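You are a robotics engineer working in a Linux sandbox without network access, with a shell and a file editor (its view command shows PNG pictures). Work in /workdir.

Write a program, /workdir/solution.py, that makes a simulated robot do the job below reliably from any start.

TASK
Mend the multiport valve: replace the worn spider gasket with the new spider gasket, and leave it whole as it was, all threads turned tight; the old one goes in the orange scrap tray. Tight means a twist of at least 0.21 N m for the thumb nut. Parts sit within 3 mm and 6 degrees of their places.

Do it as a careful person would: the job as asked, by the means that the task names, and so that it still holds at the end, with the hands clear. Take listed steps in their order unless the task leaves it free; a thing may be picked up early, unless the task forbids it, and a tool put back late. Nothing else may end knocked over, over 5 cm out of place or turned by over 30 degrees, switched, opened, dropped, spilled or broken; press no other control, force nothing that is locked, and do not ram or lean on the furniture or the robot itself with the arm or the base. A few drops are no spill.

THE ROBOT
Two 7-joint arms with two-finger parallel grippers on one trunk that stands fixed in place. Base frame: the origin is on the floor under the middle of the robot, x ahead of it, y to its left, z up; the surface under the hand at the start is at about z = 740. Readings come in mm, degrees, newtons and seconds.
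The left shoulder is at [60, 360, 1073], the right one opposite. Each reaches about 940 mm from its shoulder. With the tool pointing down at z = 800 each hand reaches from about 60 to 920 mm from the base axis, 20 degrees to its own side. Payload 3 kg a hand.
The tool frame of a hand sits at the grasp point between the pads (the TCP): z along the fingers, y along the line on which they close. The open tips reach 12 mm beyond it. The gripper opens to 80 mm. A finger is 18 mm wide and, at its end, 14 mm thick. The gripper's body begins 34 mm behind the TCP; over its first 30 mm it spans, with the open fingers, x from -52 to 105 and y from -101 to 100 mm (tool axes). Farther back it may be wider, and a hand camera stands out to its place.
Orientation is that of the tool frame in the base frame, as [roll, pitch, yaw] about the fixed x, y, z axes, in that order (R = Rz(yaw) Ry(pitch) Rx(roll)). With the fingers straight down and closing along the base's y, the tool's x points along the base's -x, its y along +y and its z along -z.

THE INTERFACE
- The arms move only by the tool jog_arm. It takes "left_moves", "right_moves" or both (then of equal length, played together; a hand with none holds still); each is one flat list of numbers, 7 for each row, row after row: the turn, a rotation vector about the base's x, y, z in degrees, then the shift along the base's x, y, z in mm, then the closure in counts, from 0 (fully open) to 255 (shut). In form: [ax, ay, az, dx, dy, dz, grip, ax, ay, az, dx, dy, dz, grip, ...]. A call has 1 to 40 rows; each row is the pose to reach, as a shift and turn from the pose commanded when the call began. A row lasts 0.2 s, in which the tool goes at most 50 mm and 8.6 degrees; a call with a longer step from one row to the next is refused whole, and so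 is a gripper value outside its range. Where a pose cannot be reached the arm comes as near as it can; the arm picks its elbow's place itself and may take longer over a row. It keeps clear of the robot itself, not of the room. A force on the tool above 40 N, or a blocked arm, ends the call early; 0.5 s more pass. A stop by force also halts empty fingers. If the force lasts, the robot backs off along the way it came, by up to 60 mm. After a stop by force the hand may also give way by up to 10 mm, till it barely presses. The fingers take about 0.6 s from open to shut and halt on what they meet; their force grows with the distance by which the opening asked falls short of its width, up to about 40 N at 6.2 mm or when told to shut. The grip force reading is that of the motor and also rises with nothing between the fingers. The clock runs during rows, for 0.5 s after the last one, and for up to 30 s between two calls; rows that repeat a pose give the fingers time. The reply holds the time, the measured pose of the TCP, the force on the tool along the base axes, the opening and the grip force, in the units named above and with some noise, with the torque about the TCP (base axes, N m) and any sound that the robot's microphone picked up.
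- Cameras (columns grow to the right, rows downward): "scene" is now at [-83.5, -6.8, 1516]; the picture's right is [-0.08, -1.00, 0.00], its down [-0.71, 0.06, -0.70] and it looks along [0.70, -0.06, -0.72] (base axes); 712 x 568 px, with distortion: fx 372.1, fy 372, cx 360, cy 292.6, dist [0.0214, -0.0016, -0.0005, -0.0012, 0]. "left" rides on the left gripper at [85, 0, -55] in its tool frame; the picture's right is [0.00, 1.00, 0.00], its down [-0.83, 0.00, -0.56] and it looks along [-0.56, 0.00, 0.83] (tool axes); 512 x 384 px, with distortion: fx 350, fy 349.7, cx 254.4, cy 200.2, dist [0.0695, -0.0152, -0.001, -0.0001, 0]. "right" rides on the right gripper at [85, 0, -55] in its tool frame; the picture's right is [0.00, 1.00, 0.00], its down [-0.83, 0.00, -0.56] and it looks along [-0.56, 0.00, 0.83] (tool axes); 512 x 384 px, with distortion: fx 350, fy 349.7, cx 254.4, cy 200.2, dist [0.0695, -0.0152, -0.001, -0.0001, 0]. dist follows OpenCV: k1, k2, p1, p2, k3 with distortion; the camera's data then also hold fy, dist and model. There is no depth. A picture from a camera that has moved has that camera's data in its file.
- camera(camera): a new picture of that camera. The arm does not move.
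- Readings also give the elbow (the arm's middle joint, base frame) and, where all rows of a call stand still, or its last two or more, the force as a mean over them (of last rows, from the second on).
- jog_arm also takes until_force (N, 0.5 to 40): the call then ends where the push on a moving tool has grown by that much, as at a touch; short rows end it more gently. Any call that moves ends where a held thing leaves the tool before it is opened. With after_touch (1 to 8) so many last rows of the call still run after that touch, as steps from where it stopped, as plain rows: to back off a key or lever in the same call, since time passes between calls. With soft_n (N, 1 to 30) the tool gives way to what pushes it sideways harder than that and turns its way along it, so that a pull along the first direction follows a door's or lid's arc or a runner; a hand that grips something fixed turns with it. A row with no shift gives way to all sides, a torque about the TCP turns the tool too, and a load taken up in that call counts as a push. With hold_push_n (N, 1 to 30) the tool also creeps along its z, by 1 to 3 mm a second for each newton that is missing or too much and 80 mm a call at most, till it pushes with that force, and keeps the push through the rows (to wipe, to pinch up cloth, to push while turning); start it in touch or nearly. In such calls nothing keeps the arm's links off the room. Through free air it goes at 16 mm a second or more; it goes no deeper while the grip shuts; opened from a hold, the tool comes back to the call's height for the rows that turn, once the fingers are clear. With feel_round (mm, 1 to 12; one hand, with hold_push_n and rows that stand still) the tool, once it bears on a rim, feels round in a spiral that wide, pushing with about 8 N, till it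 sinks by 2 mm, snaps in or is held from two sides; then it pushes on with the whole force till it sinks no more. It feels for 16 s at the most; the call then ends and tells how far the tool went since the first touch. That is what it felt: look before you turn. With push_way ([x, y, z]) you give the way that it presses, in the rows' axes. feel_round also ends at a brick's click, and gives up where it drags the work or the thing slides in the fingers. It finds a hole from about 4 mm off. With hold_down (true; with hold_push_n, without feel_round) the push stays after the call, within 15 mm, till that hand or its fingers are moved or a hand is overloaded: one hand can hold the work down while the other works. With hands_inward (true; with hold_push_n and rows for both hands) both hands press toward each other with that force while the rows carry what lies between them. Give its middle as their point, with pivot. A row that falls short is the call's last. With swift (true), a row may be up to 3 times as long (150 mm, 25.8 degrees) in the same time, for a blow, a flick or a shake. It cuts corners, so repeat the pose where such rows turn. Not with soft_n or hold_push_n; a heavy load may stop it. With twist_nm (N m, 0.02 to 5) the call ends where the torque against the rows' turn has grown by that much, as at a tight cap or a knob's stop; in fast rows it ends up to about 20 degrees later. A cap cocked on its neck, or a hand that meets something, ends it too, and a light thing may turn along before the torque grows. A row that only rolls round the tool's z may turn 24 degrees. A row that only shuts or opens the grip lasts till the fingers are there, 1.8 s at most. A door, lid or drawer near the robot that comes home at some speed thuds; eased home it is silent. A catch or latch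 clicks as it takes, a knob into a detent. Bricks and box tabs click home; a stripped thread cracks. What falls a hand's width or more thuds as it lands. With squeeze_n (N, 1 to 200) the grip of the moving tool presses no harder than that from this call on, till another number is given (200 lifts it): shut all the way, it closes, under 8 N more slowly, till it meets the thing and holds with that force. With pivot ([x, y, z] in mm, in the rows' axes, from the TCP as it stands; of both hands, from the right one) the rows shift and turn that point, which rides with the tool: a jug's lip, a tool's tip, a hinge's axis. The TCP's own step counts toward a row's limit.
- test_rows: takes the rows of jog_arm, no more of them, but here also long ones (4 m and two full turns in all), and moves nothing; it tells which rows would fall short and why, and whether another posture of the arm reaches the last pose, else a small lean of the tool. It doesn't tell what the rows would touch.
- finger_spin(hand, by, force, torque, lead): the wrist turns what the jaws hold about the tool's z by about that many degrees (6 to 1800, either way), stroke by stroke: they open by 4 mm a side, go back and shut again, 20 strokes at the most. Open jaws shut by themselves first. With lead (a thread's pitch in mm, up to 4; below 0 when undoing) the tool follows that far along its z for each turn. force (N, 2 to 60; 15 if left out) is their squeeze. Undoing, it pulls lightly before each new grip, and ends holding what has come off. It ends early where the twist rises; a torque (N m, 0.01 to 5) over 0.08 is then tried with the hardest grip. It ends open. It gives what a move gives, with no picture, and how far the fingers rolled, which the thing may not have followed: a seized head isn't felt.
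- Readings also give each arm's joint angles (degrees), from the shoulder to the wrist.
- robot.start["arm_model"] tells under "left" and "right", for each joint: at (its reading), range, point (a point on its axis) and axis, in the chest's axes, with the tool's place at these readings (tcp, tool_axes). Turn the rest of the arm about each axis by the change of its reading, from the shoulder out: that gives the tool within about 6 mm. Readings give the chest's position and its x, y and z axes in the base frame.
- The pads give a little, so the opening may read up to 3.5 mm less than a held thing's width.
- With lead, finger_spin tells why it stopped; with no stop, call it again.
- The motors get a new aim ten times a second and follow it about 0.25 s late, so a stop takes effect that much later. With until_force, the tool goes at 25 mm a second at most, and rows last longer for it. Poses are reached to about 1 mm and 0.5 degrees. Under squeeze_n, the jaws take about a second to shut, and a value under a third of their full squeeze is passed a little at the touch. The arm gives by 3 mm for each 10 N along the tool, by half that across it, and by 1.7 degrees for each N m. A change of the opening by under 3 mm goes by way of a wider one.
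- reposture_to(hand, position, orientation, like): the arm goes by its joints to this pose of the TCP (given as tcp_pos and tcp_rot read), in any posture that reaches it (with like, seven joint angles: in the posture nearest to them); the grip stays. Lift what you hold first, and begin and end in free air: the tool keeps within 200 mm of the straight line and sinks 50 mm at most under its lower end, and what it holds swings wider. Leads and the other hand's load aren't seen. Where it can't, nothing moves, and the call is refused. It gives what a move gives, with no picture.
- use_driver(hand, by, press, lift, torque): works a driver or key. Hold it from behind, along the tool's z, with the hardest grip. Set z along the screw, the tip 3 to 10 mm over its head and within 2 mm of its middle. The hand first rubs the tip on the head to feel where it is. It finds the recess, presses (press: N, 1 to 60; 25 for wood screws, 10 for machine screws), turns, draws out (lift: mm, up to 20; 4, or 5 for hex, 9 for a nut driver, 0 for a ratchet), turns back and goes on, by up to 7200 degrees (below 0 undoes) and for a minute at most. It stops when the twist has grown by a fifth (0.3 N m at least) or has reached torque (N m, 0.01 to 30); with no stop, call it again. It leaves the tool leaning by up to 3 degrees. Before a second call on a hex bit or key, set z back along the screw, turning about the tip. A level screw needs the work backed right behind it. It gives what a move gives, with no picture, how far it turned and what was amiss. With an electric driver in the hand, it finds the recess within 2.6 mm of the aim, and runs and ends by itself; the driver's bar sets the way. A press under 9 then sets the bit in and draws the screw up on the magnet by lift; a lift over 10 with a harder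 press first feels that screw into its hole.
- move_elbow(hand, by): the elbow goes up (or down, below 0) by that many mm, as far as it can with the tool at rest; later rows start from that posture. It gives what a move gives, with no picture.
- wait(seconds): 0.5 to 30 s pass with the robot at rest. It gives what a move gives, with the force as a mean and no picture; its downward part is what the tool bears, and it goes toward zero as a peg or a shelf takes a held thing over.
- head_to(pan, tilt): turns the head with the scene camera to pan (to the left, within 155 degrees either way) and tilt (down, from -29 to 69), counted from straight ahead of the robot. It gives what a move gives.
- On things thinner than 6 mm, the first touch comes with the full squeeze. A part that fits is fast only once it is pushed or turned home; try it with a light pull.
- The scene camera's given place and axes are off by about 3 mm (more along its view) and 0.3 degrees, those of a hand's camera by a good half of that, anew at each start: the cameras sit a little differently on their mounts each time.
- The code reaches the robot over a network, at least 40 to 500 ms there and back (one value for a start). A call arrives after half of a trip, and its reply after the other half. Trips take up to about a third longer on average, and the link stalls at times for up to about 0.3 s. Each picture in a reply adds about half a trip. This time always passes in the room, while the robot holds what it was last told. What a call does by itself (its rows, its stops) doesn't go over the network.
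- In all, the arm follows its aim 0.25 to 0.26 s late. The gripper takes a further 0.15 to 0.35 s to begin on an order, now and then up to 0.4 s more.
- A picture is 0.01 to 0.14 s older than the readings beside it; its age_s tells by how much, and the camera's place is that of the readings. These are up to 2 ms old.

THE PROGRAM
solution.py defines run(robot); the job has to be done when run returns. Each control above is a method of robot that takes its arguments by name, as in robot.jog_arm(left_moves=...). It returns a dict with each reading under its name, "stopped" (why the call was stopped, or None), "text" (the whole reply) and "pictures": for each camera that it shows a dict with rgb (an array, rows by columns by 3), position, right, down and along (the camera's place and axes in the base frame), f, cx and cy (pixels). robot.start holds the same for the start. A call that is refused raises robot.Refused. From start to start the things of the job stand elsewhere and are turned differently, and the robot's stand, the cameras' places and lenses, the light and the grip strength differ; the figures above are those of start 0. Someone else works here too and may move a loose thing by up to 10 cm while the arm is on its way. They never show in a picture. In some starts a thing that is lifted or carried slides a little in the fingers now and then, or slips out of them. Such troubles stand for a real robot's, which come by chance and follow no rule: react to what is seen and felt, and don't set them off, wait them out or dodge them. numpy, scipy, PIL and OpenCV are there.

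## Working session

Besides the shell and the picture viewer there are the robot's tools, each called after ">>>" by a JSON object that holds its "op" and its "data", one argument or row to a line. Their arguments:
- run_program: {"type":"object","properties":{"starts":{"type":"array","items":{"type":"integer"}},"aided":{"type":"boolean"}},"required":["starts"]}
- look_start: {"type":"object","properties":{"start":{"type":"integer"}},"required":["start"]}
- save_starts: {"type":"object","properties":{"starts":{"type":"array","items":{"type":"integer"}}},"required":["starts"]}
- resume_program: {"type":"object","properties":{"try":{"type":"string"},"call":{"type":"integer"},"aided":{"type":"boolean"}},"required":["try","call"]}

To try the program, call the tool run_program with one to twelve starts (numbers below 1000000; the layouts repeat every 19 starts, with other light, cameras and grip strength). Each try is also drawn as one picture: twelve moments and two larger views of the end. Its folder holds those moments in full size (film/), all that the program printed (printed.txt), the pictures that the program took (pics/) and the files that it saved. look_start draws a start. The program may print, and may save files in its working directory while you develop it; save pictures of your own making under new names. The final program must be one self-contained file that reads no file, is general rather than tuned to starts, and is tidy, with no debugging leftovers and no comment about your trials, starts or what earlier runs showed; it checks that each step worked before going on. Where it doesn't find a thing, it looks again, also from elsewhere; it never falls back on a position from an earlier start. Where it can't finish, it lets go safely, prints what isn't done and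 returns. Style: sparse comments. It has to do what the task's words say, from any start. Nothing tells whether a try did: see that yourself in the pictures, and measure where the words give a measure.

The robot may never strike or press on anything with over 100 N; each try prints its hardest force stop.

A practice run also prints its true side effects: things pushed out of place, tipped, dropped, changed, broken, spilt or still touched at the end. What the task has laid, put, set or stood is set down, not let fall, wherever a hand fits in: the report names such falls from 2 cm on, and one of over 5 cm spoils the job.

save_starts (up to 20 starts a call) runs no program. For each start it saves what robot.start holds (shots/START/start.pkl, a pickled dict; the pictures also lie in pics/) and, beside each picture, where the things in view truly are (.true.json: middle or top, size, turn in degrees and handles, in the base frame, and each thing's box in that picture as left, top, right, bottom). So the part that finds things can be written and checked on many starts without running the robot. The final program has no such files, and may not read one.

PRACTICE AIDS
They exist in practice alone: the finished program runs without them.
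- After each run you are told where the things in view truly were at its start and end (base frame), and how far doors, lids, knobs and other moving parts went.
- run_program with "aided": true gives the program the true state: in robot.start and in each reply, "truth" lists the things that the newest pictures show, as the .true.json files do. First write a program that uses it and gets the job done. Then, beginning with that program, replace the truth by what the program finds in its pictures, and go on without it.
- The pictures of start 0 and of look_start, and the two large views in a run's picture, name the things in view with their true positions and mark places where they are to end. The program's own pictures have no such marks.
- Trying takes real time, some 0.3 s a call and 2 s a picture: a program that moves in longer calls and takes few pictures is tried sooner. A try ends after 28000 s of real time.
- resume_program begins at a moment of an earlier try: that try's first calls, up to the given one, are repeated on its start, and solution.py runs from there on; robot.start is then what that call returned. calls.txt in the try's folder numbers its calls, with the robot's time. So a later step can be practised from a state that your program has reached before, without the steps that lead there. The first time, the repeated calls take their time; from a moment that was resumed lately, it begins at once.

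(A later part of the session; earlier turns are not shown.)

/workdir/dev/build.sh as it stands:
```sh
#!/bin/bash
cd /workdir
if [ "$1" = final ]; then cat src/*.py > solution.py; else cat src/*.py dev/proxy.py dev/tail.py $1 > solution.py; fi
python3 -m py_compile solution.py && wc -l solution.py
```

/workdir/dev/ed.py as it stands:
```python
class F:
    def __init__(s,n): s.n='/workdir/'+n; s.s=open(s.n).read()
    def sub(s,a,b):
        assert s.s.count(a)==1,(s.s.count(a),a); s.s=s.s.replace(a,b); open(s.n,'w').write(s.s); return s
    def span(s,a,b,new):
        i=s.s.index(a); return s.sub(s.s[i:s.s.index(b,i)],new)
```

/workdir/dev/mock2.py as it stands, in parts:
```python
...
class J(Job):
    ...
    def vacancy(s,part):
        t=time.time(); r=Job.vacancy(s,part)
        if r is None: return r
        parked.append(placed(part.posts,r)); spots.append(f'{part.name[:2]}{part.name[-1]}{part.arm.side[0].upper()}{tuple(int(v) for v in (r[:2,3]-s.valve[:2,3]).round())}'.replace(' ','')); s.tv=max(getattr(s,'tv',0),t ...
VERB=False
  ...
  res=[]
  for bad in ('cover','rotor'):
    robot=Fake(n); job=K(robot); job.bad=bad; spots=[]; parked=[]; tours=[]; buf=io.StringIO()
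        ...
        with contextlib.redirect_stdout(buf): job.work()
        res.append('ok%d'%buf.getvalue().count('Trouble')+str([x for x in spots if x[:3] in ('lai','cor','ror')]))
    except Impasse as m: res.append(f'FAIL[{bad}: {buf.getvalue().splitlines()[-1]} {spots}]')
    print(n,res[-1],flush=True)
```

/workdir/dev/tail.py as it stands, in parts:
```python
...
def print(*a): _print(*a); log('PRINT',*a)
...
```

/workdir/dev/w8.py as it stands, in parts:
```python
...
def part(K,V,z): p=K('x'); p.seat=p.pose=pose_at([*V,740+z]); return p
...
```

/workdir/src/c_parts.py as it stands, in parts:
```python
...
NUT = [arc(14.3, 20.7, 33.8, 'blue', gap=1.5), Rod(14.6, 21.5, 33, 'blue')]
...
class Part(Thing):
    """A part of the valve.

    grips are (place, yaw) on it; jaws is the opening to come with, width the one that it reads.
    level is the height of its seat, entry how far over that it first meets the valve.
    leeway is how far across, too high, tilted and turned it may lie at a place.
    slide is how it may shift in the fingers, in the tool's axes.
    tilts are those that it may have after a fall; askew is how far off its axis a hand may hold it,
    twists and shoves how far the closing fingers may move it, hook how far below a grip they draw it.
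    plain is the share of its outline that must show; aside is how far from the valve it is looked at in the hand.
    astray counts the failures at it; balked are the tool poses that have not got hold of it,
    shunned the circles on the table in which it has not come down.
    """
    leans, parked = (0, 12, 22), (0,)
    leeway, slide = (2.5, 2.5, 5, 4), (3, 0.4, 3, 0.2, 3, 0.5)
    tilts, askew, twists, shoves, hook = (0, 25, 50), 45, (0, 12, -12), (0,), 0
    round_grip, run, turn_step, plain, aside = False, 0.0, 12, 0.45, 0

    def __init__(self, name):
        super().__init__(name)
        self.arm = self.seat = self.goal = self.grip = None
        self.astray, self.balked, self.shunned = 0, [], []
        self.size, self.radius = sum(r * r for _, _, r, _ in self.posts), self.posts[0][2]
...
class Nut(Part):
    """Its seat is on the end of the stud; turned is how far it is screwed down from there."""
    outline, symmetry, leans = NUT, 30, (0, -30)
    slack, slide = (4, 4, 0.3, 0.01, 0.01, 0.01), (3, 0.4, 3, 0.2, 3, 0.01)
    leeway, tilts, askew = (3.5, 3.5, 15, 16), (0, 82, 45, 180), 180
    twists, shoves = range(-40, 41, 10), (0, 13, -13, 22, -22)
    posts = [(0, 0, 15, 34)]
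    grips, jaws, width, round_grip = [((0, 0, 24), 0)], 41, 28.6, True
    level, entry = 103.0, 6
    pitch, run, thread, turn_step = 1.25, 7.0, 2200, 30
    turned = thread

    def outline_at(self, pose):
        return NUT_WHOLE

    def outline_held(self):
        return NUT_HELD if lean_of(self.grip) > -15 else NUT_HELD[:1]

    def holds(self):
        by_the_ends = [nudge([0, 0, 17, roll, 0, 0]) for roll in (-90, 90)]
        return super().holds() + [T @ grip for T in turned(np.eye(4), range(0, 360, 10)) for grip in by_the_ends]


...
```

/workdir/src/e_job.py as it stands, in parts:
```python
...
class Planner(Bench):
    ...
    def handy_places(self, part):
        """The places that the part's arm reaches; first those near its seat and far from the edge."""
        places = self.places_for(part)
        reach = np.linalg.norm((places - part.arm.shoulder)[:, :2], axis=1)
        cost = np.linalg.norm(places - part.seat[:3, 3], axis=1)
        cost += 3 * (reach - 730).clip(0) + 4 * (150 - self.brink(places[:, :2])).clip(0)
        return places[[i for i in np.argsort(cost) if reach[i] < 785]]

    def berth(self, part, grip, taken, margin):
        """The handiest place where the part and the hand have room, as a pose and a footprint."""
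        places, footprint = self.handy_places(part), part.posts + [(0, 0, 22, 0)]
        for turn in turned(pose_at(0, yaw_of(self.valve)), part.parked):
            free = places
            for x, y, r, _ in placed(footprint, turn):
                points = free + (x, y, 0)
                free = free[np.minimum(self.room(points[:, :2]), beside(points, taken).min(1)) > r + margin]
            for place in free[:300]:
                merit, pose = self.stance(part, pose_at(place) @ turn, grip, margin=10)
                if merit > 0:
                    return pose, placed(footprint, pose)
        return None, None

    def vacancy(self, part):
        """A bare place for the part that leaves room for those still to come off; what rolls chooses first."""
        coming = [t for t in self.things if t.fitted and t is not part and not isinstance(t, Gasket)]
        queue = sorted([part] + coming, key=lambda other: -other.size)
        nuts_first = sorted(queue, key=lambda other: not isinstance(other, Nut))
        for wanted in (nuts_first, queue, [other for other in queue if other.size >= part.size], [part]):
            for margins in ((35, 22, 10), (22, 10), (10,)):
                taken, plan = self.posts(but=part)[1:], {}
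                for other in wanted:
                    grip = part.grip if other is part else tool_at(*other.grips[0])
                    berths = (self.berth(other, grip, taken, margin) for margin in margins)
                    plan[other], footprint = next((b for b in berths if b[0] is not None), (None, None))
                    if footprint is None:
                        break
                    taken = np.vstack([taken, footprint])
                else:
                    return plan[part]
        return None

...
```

View /workdir/runs/051_start823/film.png

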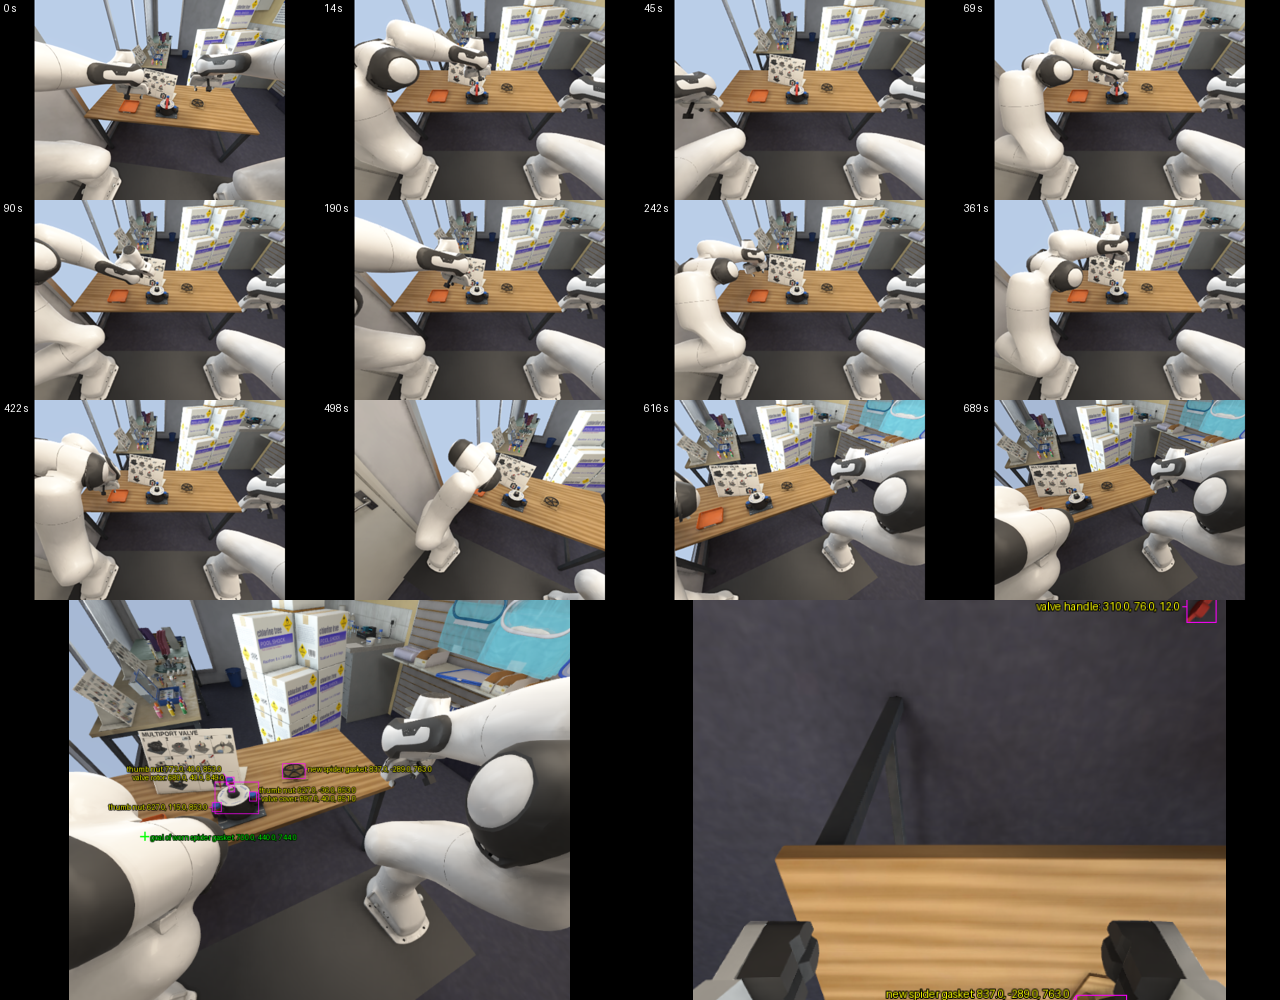

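```bash
cd /workdir; cp -r src old/src_051; python3 - <<'E'
s=open('dev/mock2.py').read()
s=s.replace("('cover','rotor')","(None,)").replace("if x[:3] in ('lai','cor','ror')","if x[0] not in '<s'").replace(""".replace(' ','')); s.tv""",""".replace(' ','')+f'b{s.brink(r[:2,3])[0]:.0f}'); s.tv""").replace("print(n,res[-1],","print(n,round(job.tv,1),res[-1],")
open('dev/mock3.py','w').write(s)
E
(OMP_NUM_THREADS=1 timeout 25 python3 dev/mock3.py 5 12 2 > /tmp/a.txt 2>&1 &  OMP_NUM_THREADS=1 timeout 25 python3 dev/mock3.py 4 13 7 > /tmp/b.txt 2>&1; wait); cat /tmp/a.txt /tmp/b.txt | cut -c1-300
python3 - <<'E'
import sys; sys.path.insert(0,'dev')
from ed import F
f=F('src/e_job.py')
f.sub('''    def berth(self, part, grip, taken, margin):
        """The handiest place where the part and the hand have room, as a pose and a footprint."""
        places, footprint = self.handy_places(part), part.posts + [(0, 0, 22, 0)]
''','''    def berth(self, part, grip, taken, inset, margin):
        """The handiest place where the part and the hand have room, as a pose and a footprint."""
        places, footprint = self.handy_places(part), part.posts + [(0, 0, 22, 0)]
        places = places[self.brink(places[:, :2]) > inset]
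''')
f.sub("berths = (self.berth(other, grip, taken, margin) for margin in margins)","berths = (self.berth(other, grip, taken, *gaps) for gaps in product(other.insets, margins))")
c=F('src/c_parts.py')
c.sub("    leans, parked = (0, 12, 22), (0,)\n","    leans, parked, insets = (0, 12, 22), (0,), (0,)\n")
c.sub("    outline, symmetry, leans = NUT, 30, (0, -30)\n","    outline, symmetry, leans, insets = NUT, 30, (0, -30), (110, 80, 0)\n")
c.sub("    leeway is how far across,","    parked are the turns in which it may wait, insets how far from the table's edge, the best first.\n    leeway is how far across,")
E
echo; (OMP_NUM_THREADS=1 timeout 70 python3 dev/mock3.py 5 12 2 0 1 3 6 8 9 10 > /tmp/a.txt 2>&1 &  OMP_NUM_THREADS=1 timeout 70 python3 dev/mock3.py 4 13 7 11 14 15 16 17 18 > /tmp/b.txt 2>&1; wait); cat /tmp/a.txt /tmp/b.txt | cut -c1-300
```

```text
5 1.1 ok0['haeL(-30,680)b120', 'th1L(-100,-150)b90', 'th2L(40,260)b230', 'th3R(-40,-470)b150', 'corL(-60,210)b130', 'rorL(-40,580)b150']
12 0.8 ok0['haeR(-130,-190)b65', 'th1R(-100,170)b90', 'th2L(-30,180)b160', 'th3R(-40,-390)b155', 'corR(-30,-520)b165', 'rorR(-30,-670)b123']
2 0.2 ok0['haeR(-40,-430)b145', 'th1R(40,-180)b225', 'th2L(-30,180)b155', 'th3R(-30,-200)b155', 'corR(-30,-300)b155', 'rorR(-20,-570)b154']
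4 0.7 ok0['haeR(-20,-600)b149', 'th1R(-90,-170)b105', 'th2L(30,250)b230', 'th3R(-90,-230)b100', 'corR(-30,-460)b160', 'rorR(-80,200)b115']
13 0.7 ok0['haeR(-60,170)b135', 'th1R(-90,-330)b100', 'th2L(-20,240)b175', 'th3R(60,-190)b250', 'corR(-20,-560)b170', 'rorR(-60,-210)b130']

5 1.1 ok0['haeL(-30,680)b120', 'th1L(40,260)b230', 'th2L(-100,-150)b90', 'th3R(-40,-470)b150', 'corL(-60,210)b130', 'rorL(-40,580)b150']
12 0.9 ok0['haeR(-130,-190)b65', 'th1R(50,-400)b245', 'th2L(-40,180)b150', 'th3R(-40,-390)b155', 'corR(-30,-520)b165', 'rorR(-30,-670)b123']
2 0.2 ok0['haeR(-40,-430)b145', 'th1R(40,-180)b225', 'th2L(-30,180)b155', 'th3R(-30,-200)b155', 'corR(-30,-300)b155', 'rorR(-20,-570)b154']
0 0.2 ok0['haeR(140,-330)b325', 'th1R(90,-190)b275', 'th2L(-30,180)b155', 'th3R(-30,-180)b155', 'corR(80,-600)b174', 'rorR(-60,-560)b120']
1 0.2 ok0['haeR(-70,-540)b120', 'th1R(90,-190)b280', 'th2L(-30,180)b155', 'th3R(-40,-180)b150', 'corR(60,-620)b185', 'rorR(140,-270)b330']
3 0.2 ok0['haeR(150,-370)b340', 'th1R(30,-180)b220', 'th2L(-40,180)b150', 'th3R(-40,-200)b150', 'corR(70,-590)b215', 'rorR(130,-240)b320']
6 0.1 ok0['haeL(150,250)b335', 'th1L(40,180)b225', 'th2L(-30,200)b155', 'th3R(-30,-180)b155', 'corL(90,640)b170', 'rorL(-60,590)b125']
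8 0.2 ok0['haeR(0,-670)b121', 'th1R(-50,-170)b135', 'th2L(-30,180)b155', 'th3R(-30,-420)b155', 'corR(90,-520)b275', 'rorR(-70,-520)b115']
9 0.2 ok0['haeR(-100,230)b90', 'th1R(-20,-180)b165', 'th2L(-20,180)b170', 'th3R(-60,-240)b125', 'corR(-30,-480)b155', 'rorR(10,-620)b136']
4 0.7 ok0['haeR(-20,-600)b149', 'th1R(-50,-170)b145', 'th2L(30,250)b230', 'th3R(-90,-220)b100', 'corR(-30,-460)b160', 'rorR(-80,200)b115']
13 0.7 ok0['haeR(-60,170)b135', 'th1R(50,-210)b240', 'th2L(-20,240)b175', 'th3R(-40,-180)b150', 'corR(-20,-560)b170', 'rorR(-80,-260)b110']
7 1.5 ok0['haeL(10,660)b130', 'th1L(110,240)b300', 'th2L(-70,-170)b115', 'th3R(0,-190)b185', 'corL(-60,210)b130', 'rorL(-20,570)b170']
11 0.2 ok0['haeR(90,-630)b180', 'th1R(90,-180)b285', 'th2L(-40,180)b155', 'th3R(-40,-180)b155', 'corR(-30,-560)b160', 'rorR(-50,-280)b145']
14 0.3 ok0['haeR(70,-560)b168', 'th1R(30,-190)b215', 'th2L(-30,180)b155', 'th3R(-30,-180)b155', 'corR(-40,-280)b145', 'rorR(-40,-510)b137']
15 0.6 ok0['haeR(-90,-170)b95', 'th1R(-20,-180)b165', 'th2L(-40,180)b150', 'th3R(100,-180)b285', 'corR(-30,-500)b154', 'rorR(10,-640)b119']
16 0.5 ok0['haeR(110,-240)b300', 'th1R(50,-180)b240', 'th2L(-40,180)b150', 'th3R(-40,-180)b150', 'corR(20,-580)b176', 'rorR(-80,-260)b110']
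17 0.2 ok0['haeL(0,240)b185', 'th1L(90,190)b275', 'th2L(130,250)b315', 'th3R(-30,-180)b155', 'corL(80,630)b170', 'rorL(-70,580)b115']
```

```bash
cd /workdir; dev/build.sh final; awk 'length>120' solution.py; cp solution.py old/solution_052.py
```

```text
1747 solution.py
```

>>> {"op": "run_program", "data": {
  "starts": [825,826,827,828,829,830,831,832,833,834,835,836]
}}

```text
start 825: the program ran to its end; ended at 1016 s after 342 calls; force stops 1, the hardest at 43 N; side effects: none; picture: runs/052_start825/film.png
truly, at the start (base frame, mm): new spider gasket middle [737.0, -301.0, 763.0], turned -76.0 degrees; valve cover middle [696.0, -10.0, 851.0], turned -90.0 degrees; valve handle middle [644.0, -10.0, 887.0], turned -90.0 degrees; thumb nut middle [772.0, -10.0, 853.0], turned -90.0 degrees; thumb nut middle [627.0, 65.0, 853.0], turned -90.0 degrees; thumb nut middle [627.0, -86.0, 853.0], turned -90.0 degrees; scrap top [700.0, 390.0, 744.0], turned -90.0 degrees; orange scrap tray middle [700.0, 390.0, 752.0], turned -90.0 degrees
truly, at the end (base frame, mm): valve cover middle [697.0, -11.0, 851.0], turned -90.0 degrees; valve handle middle [644.0, -10.0, 888.0], turned -90.0 degrees; thumb nut middle [772.0, -10.0, 853.0], turned 115.0 degrees; thumb nut middle [627.0, 65.0, 853.0], turned 95.0 degrees; thumb nut middle [627.0, -86.0, 853.0], turned 99.0 degrees; worn spider gasket middle [698.0, 391.0, 747.0], turned -18.0 degrees; scrap top [700.0, 390.0, 744.0], turned -90.0 degrees

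start 826: the program ran to its end; ended at 964 s after 325 calls; force stops 0; side effects: none; picture: runs/052_start826/film.png
truly, at the start (base frame, mm): new spider gasket middle [811.0, -409.0, 763.0], turned -78.0 degrees; valve cover middle [746.0, -110.0, 851.0], turned -90.0 degrees; valve handle middle [694.0, -110.0, 887.0], turned -90.0 degrees; thumb nut middle [822.0, -110.0, 853.0], turned -90.0 degrees; thumb nut middle [677.0, -35.0, 853.0], turned -90.0 degrees; thumb nut middle [677.0, -185.0, 853.0], turned -90.0 degrees; scrap top [750.0, 290.0, 744.0], turned -90.0 degrees; orange scrap tray middle [750.0, 290.0, 752.0], turned -90.0 degrees
truly, at the end (base frame, mm): valve cover middle [747.0, -111.0, 851.0], turned -90.0 degrees; valve handle middle [693.0, -111.0, 888.0], turned -89.0 degrees; thumb nut middle [822.0, -110.0, 853.0], turned 98.0 degrees; thumb nut middle [677.0, -35.0, 853.0], turned 41.0 degrees; thumb nut middle [677.0, -185.0, 853.0], turned 104.0 degrees; worn spider gasket middle [749.0, 290.0, 747.0], turned -90.0 degrees; scrap top [750.0, 290.0, 744.0], turned -90.0 degrees

start 827: the program ran to its end; ended at 1024 s after 371 calls; force stops 0; side effects: none; picture: runs/052_start827/film.png
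truly, at the start (base frame, mm): new spider gasket middle [744.0, -554.0, 763.0], turned -77.0 degrees; valve cover middle [696.0, -110.0, 851.0], turned -90.0 degrees; valve handle middle [644.0, -110.0, 887.0], turned -90.0 degrees; thumb nut middle [772.0, -110.0, 853.0], turned -90.0 degrees; thumb nut middle [627.0, -35.0, 853.0], turned -90.0 degrees; thumb nut middle [627.0, -185.0, 853.0], turned -90.0 degrees; scrap top [700.0, 290.0, 744.0], turned -90.0 degrees; orange scrap tray middle [700.0, 290.0, 752.0], turned -90.0 degrees
truly, at the end (base frame, mm): valve rotor middle [680.0, -110.0, 849.0], turned -90.0 degrees; valve cover middle [696.0, -110.0, 851.0], turned -90.0 degrees; valve handle middle [644.0, -109.0, 888.0], turned -90.0 degrees; thumb nut middle [772.0, -110.0, 853.0], turned 104.0 degrees; thumb nut middle [627.0, -35.0, 853.0], turned 93.0 degrees; thumb nut middle [627.0, -185.0, 853.0], turned 103.0 degrees; worn spider gasket middle [699.0, 291.0, 747.0], turned -90.0 degrees; scrap top [700.0, 290.0, 744.0], turned -90.0 degrees
Trouble: the thumb nut 2 has not come down where it should.

start 828: the program ran to its end; ended at 1357 s after 447 calls; force stops 0; side effects: none; picture: runs/052_start828/film.png
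truly, at the start (base frame, mm): new spider gasket middle [767.0, -448.0, 763.0], turned -60.0 degrees; valve cover middle [696.0, -60.0, 851.0], turned -90.0 degrees; valve handle middle [644.0, -60.0, 887.0], turned -90.0 degrees; thumb nut middle [772.0, -60.0, 853.0], turned -90.0 degrees; thumb nut middle [627.0, 15.0, 853.0], turned -90.0 degrees; thumb nut middle [627.0, -135.0, 853.0], turned -90.0 degrees; scrap top [700.0, 340.0, 744.0], turned -90.0 degrees; gasket board middle [767.0, -448.0, 750.0], turned -60.0 degrees; orange scrap tray middle [700.0, 340.0, 752.0], turned -90.0 degrees
truly, at the end (base frame, mm): valve cover middle [697.0, -60.0, 851.0], turned -90.0 degrees; valve handle middle [644.0, -60.0, 888.0], turned -90.0 degrees; thumb nut middle [772.0, -60.0, 853.0], turned 94.0 degrees; thumb nut middle [627.0, 15.0, 853.0], turned -80.0 degrees; thumb nut middle [627.0, -135.0, 853.0], turned 114.0 degrees; worn spider gasket middle [699.0, 339.0, 747.0], turned -91.0 degrees; scrap top [700.0, 340.0, 744.0], turned -90.0 degrees
Trouble: the rotor does not sit right.
Trouble: row 3 steps farther than a row can; nothing moved.
Trouble: the thumb nut 2 is stuck.

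start 829: the program ran to its end; ended at 1140 s after 414 calls; force stops 0; side effects: none; picture: runs/052_start829/film.png
truly, at the start (base frame, mm): new spider gasket middle [783.0, -326.0, 763.0], turned -80.0 degrees; valve cover middle [796.0, -60.0, 851.0], turned -90.0 degrees; valve handle middle [744.0, -60.0, 887.0], turned -90.0 degrees; thumb nut middle [872.0, -60.0, 853.0], turned -90.0 degrees; thumb nut middle [727.0, 15.0, 853.0], turned -90.0 degrees; thumb nut middle [727.0, -136.0, 853.0], turned -90.0 degrees; scrap top [800.0, 340.0, 744.0], turned -90.0 degrees
truly, at the end (base frame, mm): valve cover middle [797.0, -60.0, 851.0], turned -90.0 degrees; valve handle middle [744.0, -60.0, 888.0], turned -90.0 degrees; thumb nut middle [872.0, -60.0, 853.0], turned -40.0 degrees; thumb nut middle [727.0, 15.0, 853.0], turned 119.0 degrees; thumb nut middle [727.0, -136.0, 853.0], turned 128.0 degrees; worn spider gasket middle [798.0, 340.0, 747.0], turned -90.0 degrees; scrap top [800.0, 339.0, 744.0], turned -90.0 degrees

start 830: the program ran to its end; ended at 1266 s after 466 calls; force stops 0; side effects: none; picture: runs/052_start830/film.png
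truly, at the start (base frame, mm): new spider gasket middle [837.0, -473.0, 763.0], turned -122.0 degrees; valve cover middle [796.0, -110.0, 851.0], turned -90.0 degrees; valve handle middle [744.0, -110.0, 887.0], turned -90.0 degrees; thumb nut middle [872.0, -110.0, 853.0], turned -90.0 degrees; thumb nut middle [727.0, -35.0, 853.0], turned -90.0 degrees; thumb nut middle [727.0, -186.0, 853.0], turned -90.0 degrees; scrap top [800.0, 290.0, 744.0], turned -90.0 degrees
truly, at the end (base frame, mm): valve cover middle [796.0, -110.0, 851.0], turned -90.0 degrees; valve handle middle [743.0, -110.0, 888.0], turned -90.0 degrees; thumb nut middle [872.0, -110.0, 853.0], turned -12.0 degrees; thumb nut middle [727.0, -35.0, 853.0], turned 109.0 degrees; thumb nut middle [727.0, -186.0, 853.0], turned 51.0 degrees; worn spider gasket middle [798.0, 289.0, 747.0], turned -90.0 degrees; scrap top [800.0, 290.0, 744.0], turned -90.0 degrees
Trouble: the thumb nut 3 has slipped out.

start 831: the program ran to its end; ended at 936 s after 336 calls; force stops 0; side effects: none; picture: runs/052_start831/film.png
truly, at the start (base frame, mm): new spider gasket middle [781.0, -551.0, 763.0], turned -54.0 degrees; valve cover middle [696.0, -160.0, 851.0], turned -90.0 degrees; valve handle middle [644.0, -160.0, 887.0], turned -90.0 degrees; thumb nut middle [772.0, -160.0, 853.0], turned -90.0 degrees; thumb nut middle [627.0, -85.0, 853.0], turned -90.0 degrees; thumb nut middle [627.0, -235.0, 853.0], turned -90.0 degrees; scrap top [700.0, 240.0, 744.0], turned -90.0 degrees
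truly, at the end (base frame, mm): valve cover middle [697.0, -159.0, 851.0], turned -90.0 degrees; valve handle middle [644.0, -161.0, 888.0], turned -89.0 degrees; thumb nut middle [772.0, -160.0, 853.0], turned 105.0 degrees; thumb nut middle [627.0, -85.0, 853.0], turned 105.0 degrees; thumb nut middle [627.0, -235.0, 853.0], turned 107.0 degrees; worn spider gasket middle [702.0, 242.0, 747.0], turned -90.0 degrees; scrap top [701.0, 242.0, 744.0], turned -90.0 degrees

start 832: the program ran to its end; ended at 1102 s after 378 calls; force stops 0; side effects: none; picture: runs/052_start832/film.png
truly, at the start (base frame, mm): new spider gasket middle [761.0, -419.0, 763.0], turned -96.0 degrees; valve cover middle [746.0, -110.0, 851.0], turned -90.0 degrees; valve handle middle [694.0, -110.0, 887.0], turned -90.0 degrees; thumb nut middle [822.0, -110.0, 853.0], turned -90.0 degrees; thumb nut middle [677.0, -35.0, 853.0], turned -90.0 degrees; thumb nut middle [677.0, -185.0, 853.0], turned -90.0 degrees; scrap top [750.0, 290.0, 744.0], turned -90.0 degrees; orange scrap tray middle [750.0, 290.0, 752.0], turned -90.0 degrees; gasket board middle [760.0, -419.0, 750.0], turned -96.0 degrees
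truly, at the end (base frame, mm): valve cover middle [747.0, -110.0, 851.0], turned -90.0 degrees; valve handle middle [694.0, -111.0, 888.0], turned -91.0 degrees; thumb nut middle [822.0, -110.0, 853.0], turned 104.0 degrees; thumb nut middle [677.0, -35.0, 853.0], turned 102.0 degrees; thumb nut middle [677.0, -185.0, 853.0], turned 102.0 degrees; worn spider gasket middle [749.0, 289.0, 747.0], turned -90.0 degrees; scrap top [750.0, 290.0, 744.0], turned -90.0 degrees
Trouble: the rotor does not sit right.
Trouble: the cover is no longer where it was.

start 833: the program ran to its end; ended at 1007 s after 327 calls; force stops 0; side effects: none; picture: runs/052_start833/film.png
truly, at the start (base frame, mm): new spider gasket middle [778.0, -493.0, 763.0], turned -72.0 degrees; valve cover middle [746.0, -110.0, 851.0], turned -90.0 degrees; valve handle middle [694.0, -110.0, 887.0], turned -90.0 degrees; thumb nut middle [822.0, -110.0, 853.0], turned -90.0 degrees; thumb nut middle [677.0, -35.0, 853.0], turned -90.0 degrees; thumb nut middle [677.0, -185.0, 853.0], turned -90.0 degrees; scrap top [750.0, 290.0, 744.0], turned -90.0 degrees; orange scrap tray middle [750.0, 290.0, 752.0], turned -90.0 degrees
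truly, at the end (base frame, mm): valve cover middle [746.0, -111.0, 851.0], turned -90.0 degrees; valve handle middle [693.0, -110.0, 888.0], turned -91.0 degrees; thumb nut middle [822.0, -110.0, 853.0], turned 106.0 degrees; thumb nut middle [677.0, -35.0, 853.0], turned 102.0 degrees; thumb nut middle [677.0, -185.0, 853.0], turned 105.0 degrees; worn spider gasket middle [751.0, 289.0, 747.0], turned -90.0 degrees; scrap top [750.0, 290.0, 744.0], turned -90.0 degrees

start 834: the program ran to its end; ended at 1046 s after 364 calls; force stops 0; side effects: none; picture: runs/052_start834/film.png
truly, at the start (base frame, mm): new spider gasket middle [753.0, -397.0, 763.0], turned -123.0 degrees; valve cover middle [697.0, 40.0, 851.0], turned -90.0 degrees; valve handle middle [644.0, 40.0, 887.0], turned -90.0 degrees; thumb nut middle [772.0, 40.0, 853.0], turned -90.0 degrees; thumb nut middle [627.0, 115.0, 853.0], turned -90.0 degrees; thumb nut middle [627.0, -36.0, 853.0], turned -90.0 degrees; scrap top [700.0, 440.0, 744.0], turned -90.0 degrees
truly, at the end (base frame, mm): valve cover middle [698.0, 39.0, 851.0], turned -90.0 degrees; valve handle middle [644.0, 38.0, 888.0], turned -90.0 degrees; thumb nut middle [772.0, 40.0, 853.0], turned 124.0 degrees; thumb nut middle [627.0, 115.0, 853.0], turned 107.0 degrees; thumb nut middle [627.0, -36.0, 853.0], turned 102.0 degrees; worn spider gasket middle [701.0, 441.0, 747.0], turned -17.0 degrees; scrap top [700.0, 439.0, 744.0], turned -90.0 degrees
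Trouble: the cover has slipped out.

start 835: the program ran to its end; ended at 1136 s after 368 calls; force stops 0; side effects: none; picture: runs/052_start835/film.png
truly, at the start (base frame, mm): new spider gasket middle [663.0, -371.0, 763.0], turned -82.0 degrees; valve cover middle [696.0, -60.0, 851.0], turned -90.0 degrees; valve handle middle [644.0, -60.0, 887.0], turned -90.0 degrees; thumb nut middle [772.0, -60.0, 853.0], turned -90.0 degrees; thumb nut middle [627.0, 15.0, 853.0], turned -90.0 degrees; thumb nut middle [627.0, -135.0, 853.0], turned -90.0 degrees; scrap top [700.0, 340.0, 744.0], turned -90.0 degrees; orange scrap tray middle [700.0, 340.0, 752.0], turned -90.0 degrees; gasket board middle [662.0, -371.0, 750.0], turned -82.0 degrees
truly, at the end (base frame, mm): valve cover middle [697.0, -61.0, 851.0], turned -90.0 degrees; valve handle middle [643.0, -60.0, 888.0], turned -90.0 degrees; thumb nut middle [772.0, -60.0, 853.0], turned 107.0 degrees; thumb nut middle [627.0, 15.0, 853.0], turned 102.0 degrees; thumb nut middle [627.0, -135.0, 853.0], turned 109.0 degrees; worn spider gasket middle [699.0, 340.0, 747.0], turned -90.0 degrees; scrap top [700.0, 339.0, 744.0], turned -90.0 degrees
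Trouble: the rotor does not sit right.

start 836: the program ran to its end; ended at 590 s after 165 calls; force stops 0; side effects: mv nut on the floor; picture: runs/052_start836/film.png
truly, at the start (base frame, mm): new spider gasket middle [660.0, -496.0, 763.0], turned -120.0 degrees; valve cover middle [696.0, -110.0, 851.0], turned -90.0 degrees; valve handle middle [644.0, -110.0, 887.0], turned -90.0 degrees; thumb nut middle [772.0, -110.0, 853.0], turned -90.0 degrees; thumb nut middle [627.0, -35.0, 853.0], turned -90.0 degrees; thumb nut middle [627.0, -185.0, 853.0], turned -90.0 degrees; scrap top [700.0, 290.0, 744.0], turned -90.0 degrees; orange scrap tray middle [700.0, 290.0, 752.0], turned -90.0 degrees; gasket board middle [660.0, -496.0, 750.0], turned -120.0 degrees
truly, at the end (base frame, mm): new spider gasket middle [660.0, -496.0, 763.0], turned -120.0 degrees; valve rotor middle [680.0, -111.0, 849.0], turned -90.0 degrees; valve cover middle [697.0, -110.0, 851.0], turned -90.0 degrees; valve handle middle [663.0, -351.0, 752.0], turned -90.0 degrees; thumb nut middle [769.0, -302.0, 757.0], turned 134.0 degrees; thumb nut middle [651.0, 70.0, 757.0], turned 136.0 degrees; thumb nut middle [410.0, -101.0, 13.0], turned -50.0 degrees; scrap top [700.0, 290.0, 744.0], turned -90.0 degrees; gasket board middle [660.0, -496.0, 750.0], turned -120.0 degrees
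Trouble: the thumb nut 3 has slipped out.
Stopped: the thumb nut 3 is not found. Not done: take off the thumb nut 3, take off the cover, take off the rotor, scrap the worn gasket, put on the new gasket, put on the rotor, put on the cover, put on the thumb nut 3, put on the thumb nut 2, put on the thumb nut 1, put on the handle.
```

```bash
cd /workdir && cmp solution.py old/solution_052.py && echo same && python3 -m py_compile solution.py && echo compiles; grep -nE "open\(|np\.load|pickle|imread|imwrite|truth" solution.py | head
```

```text
same
compiles
```

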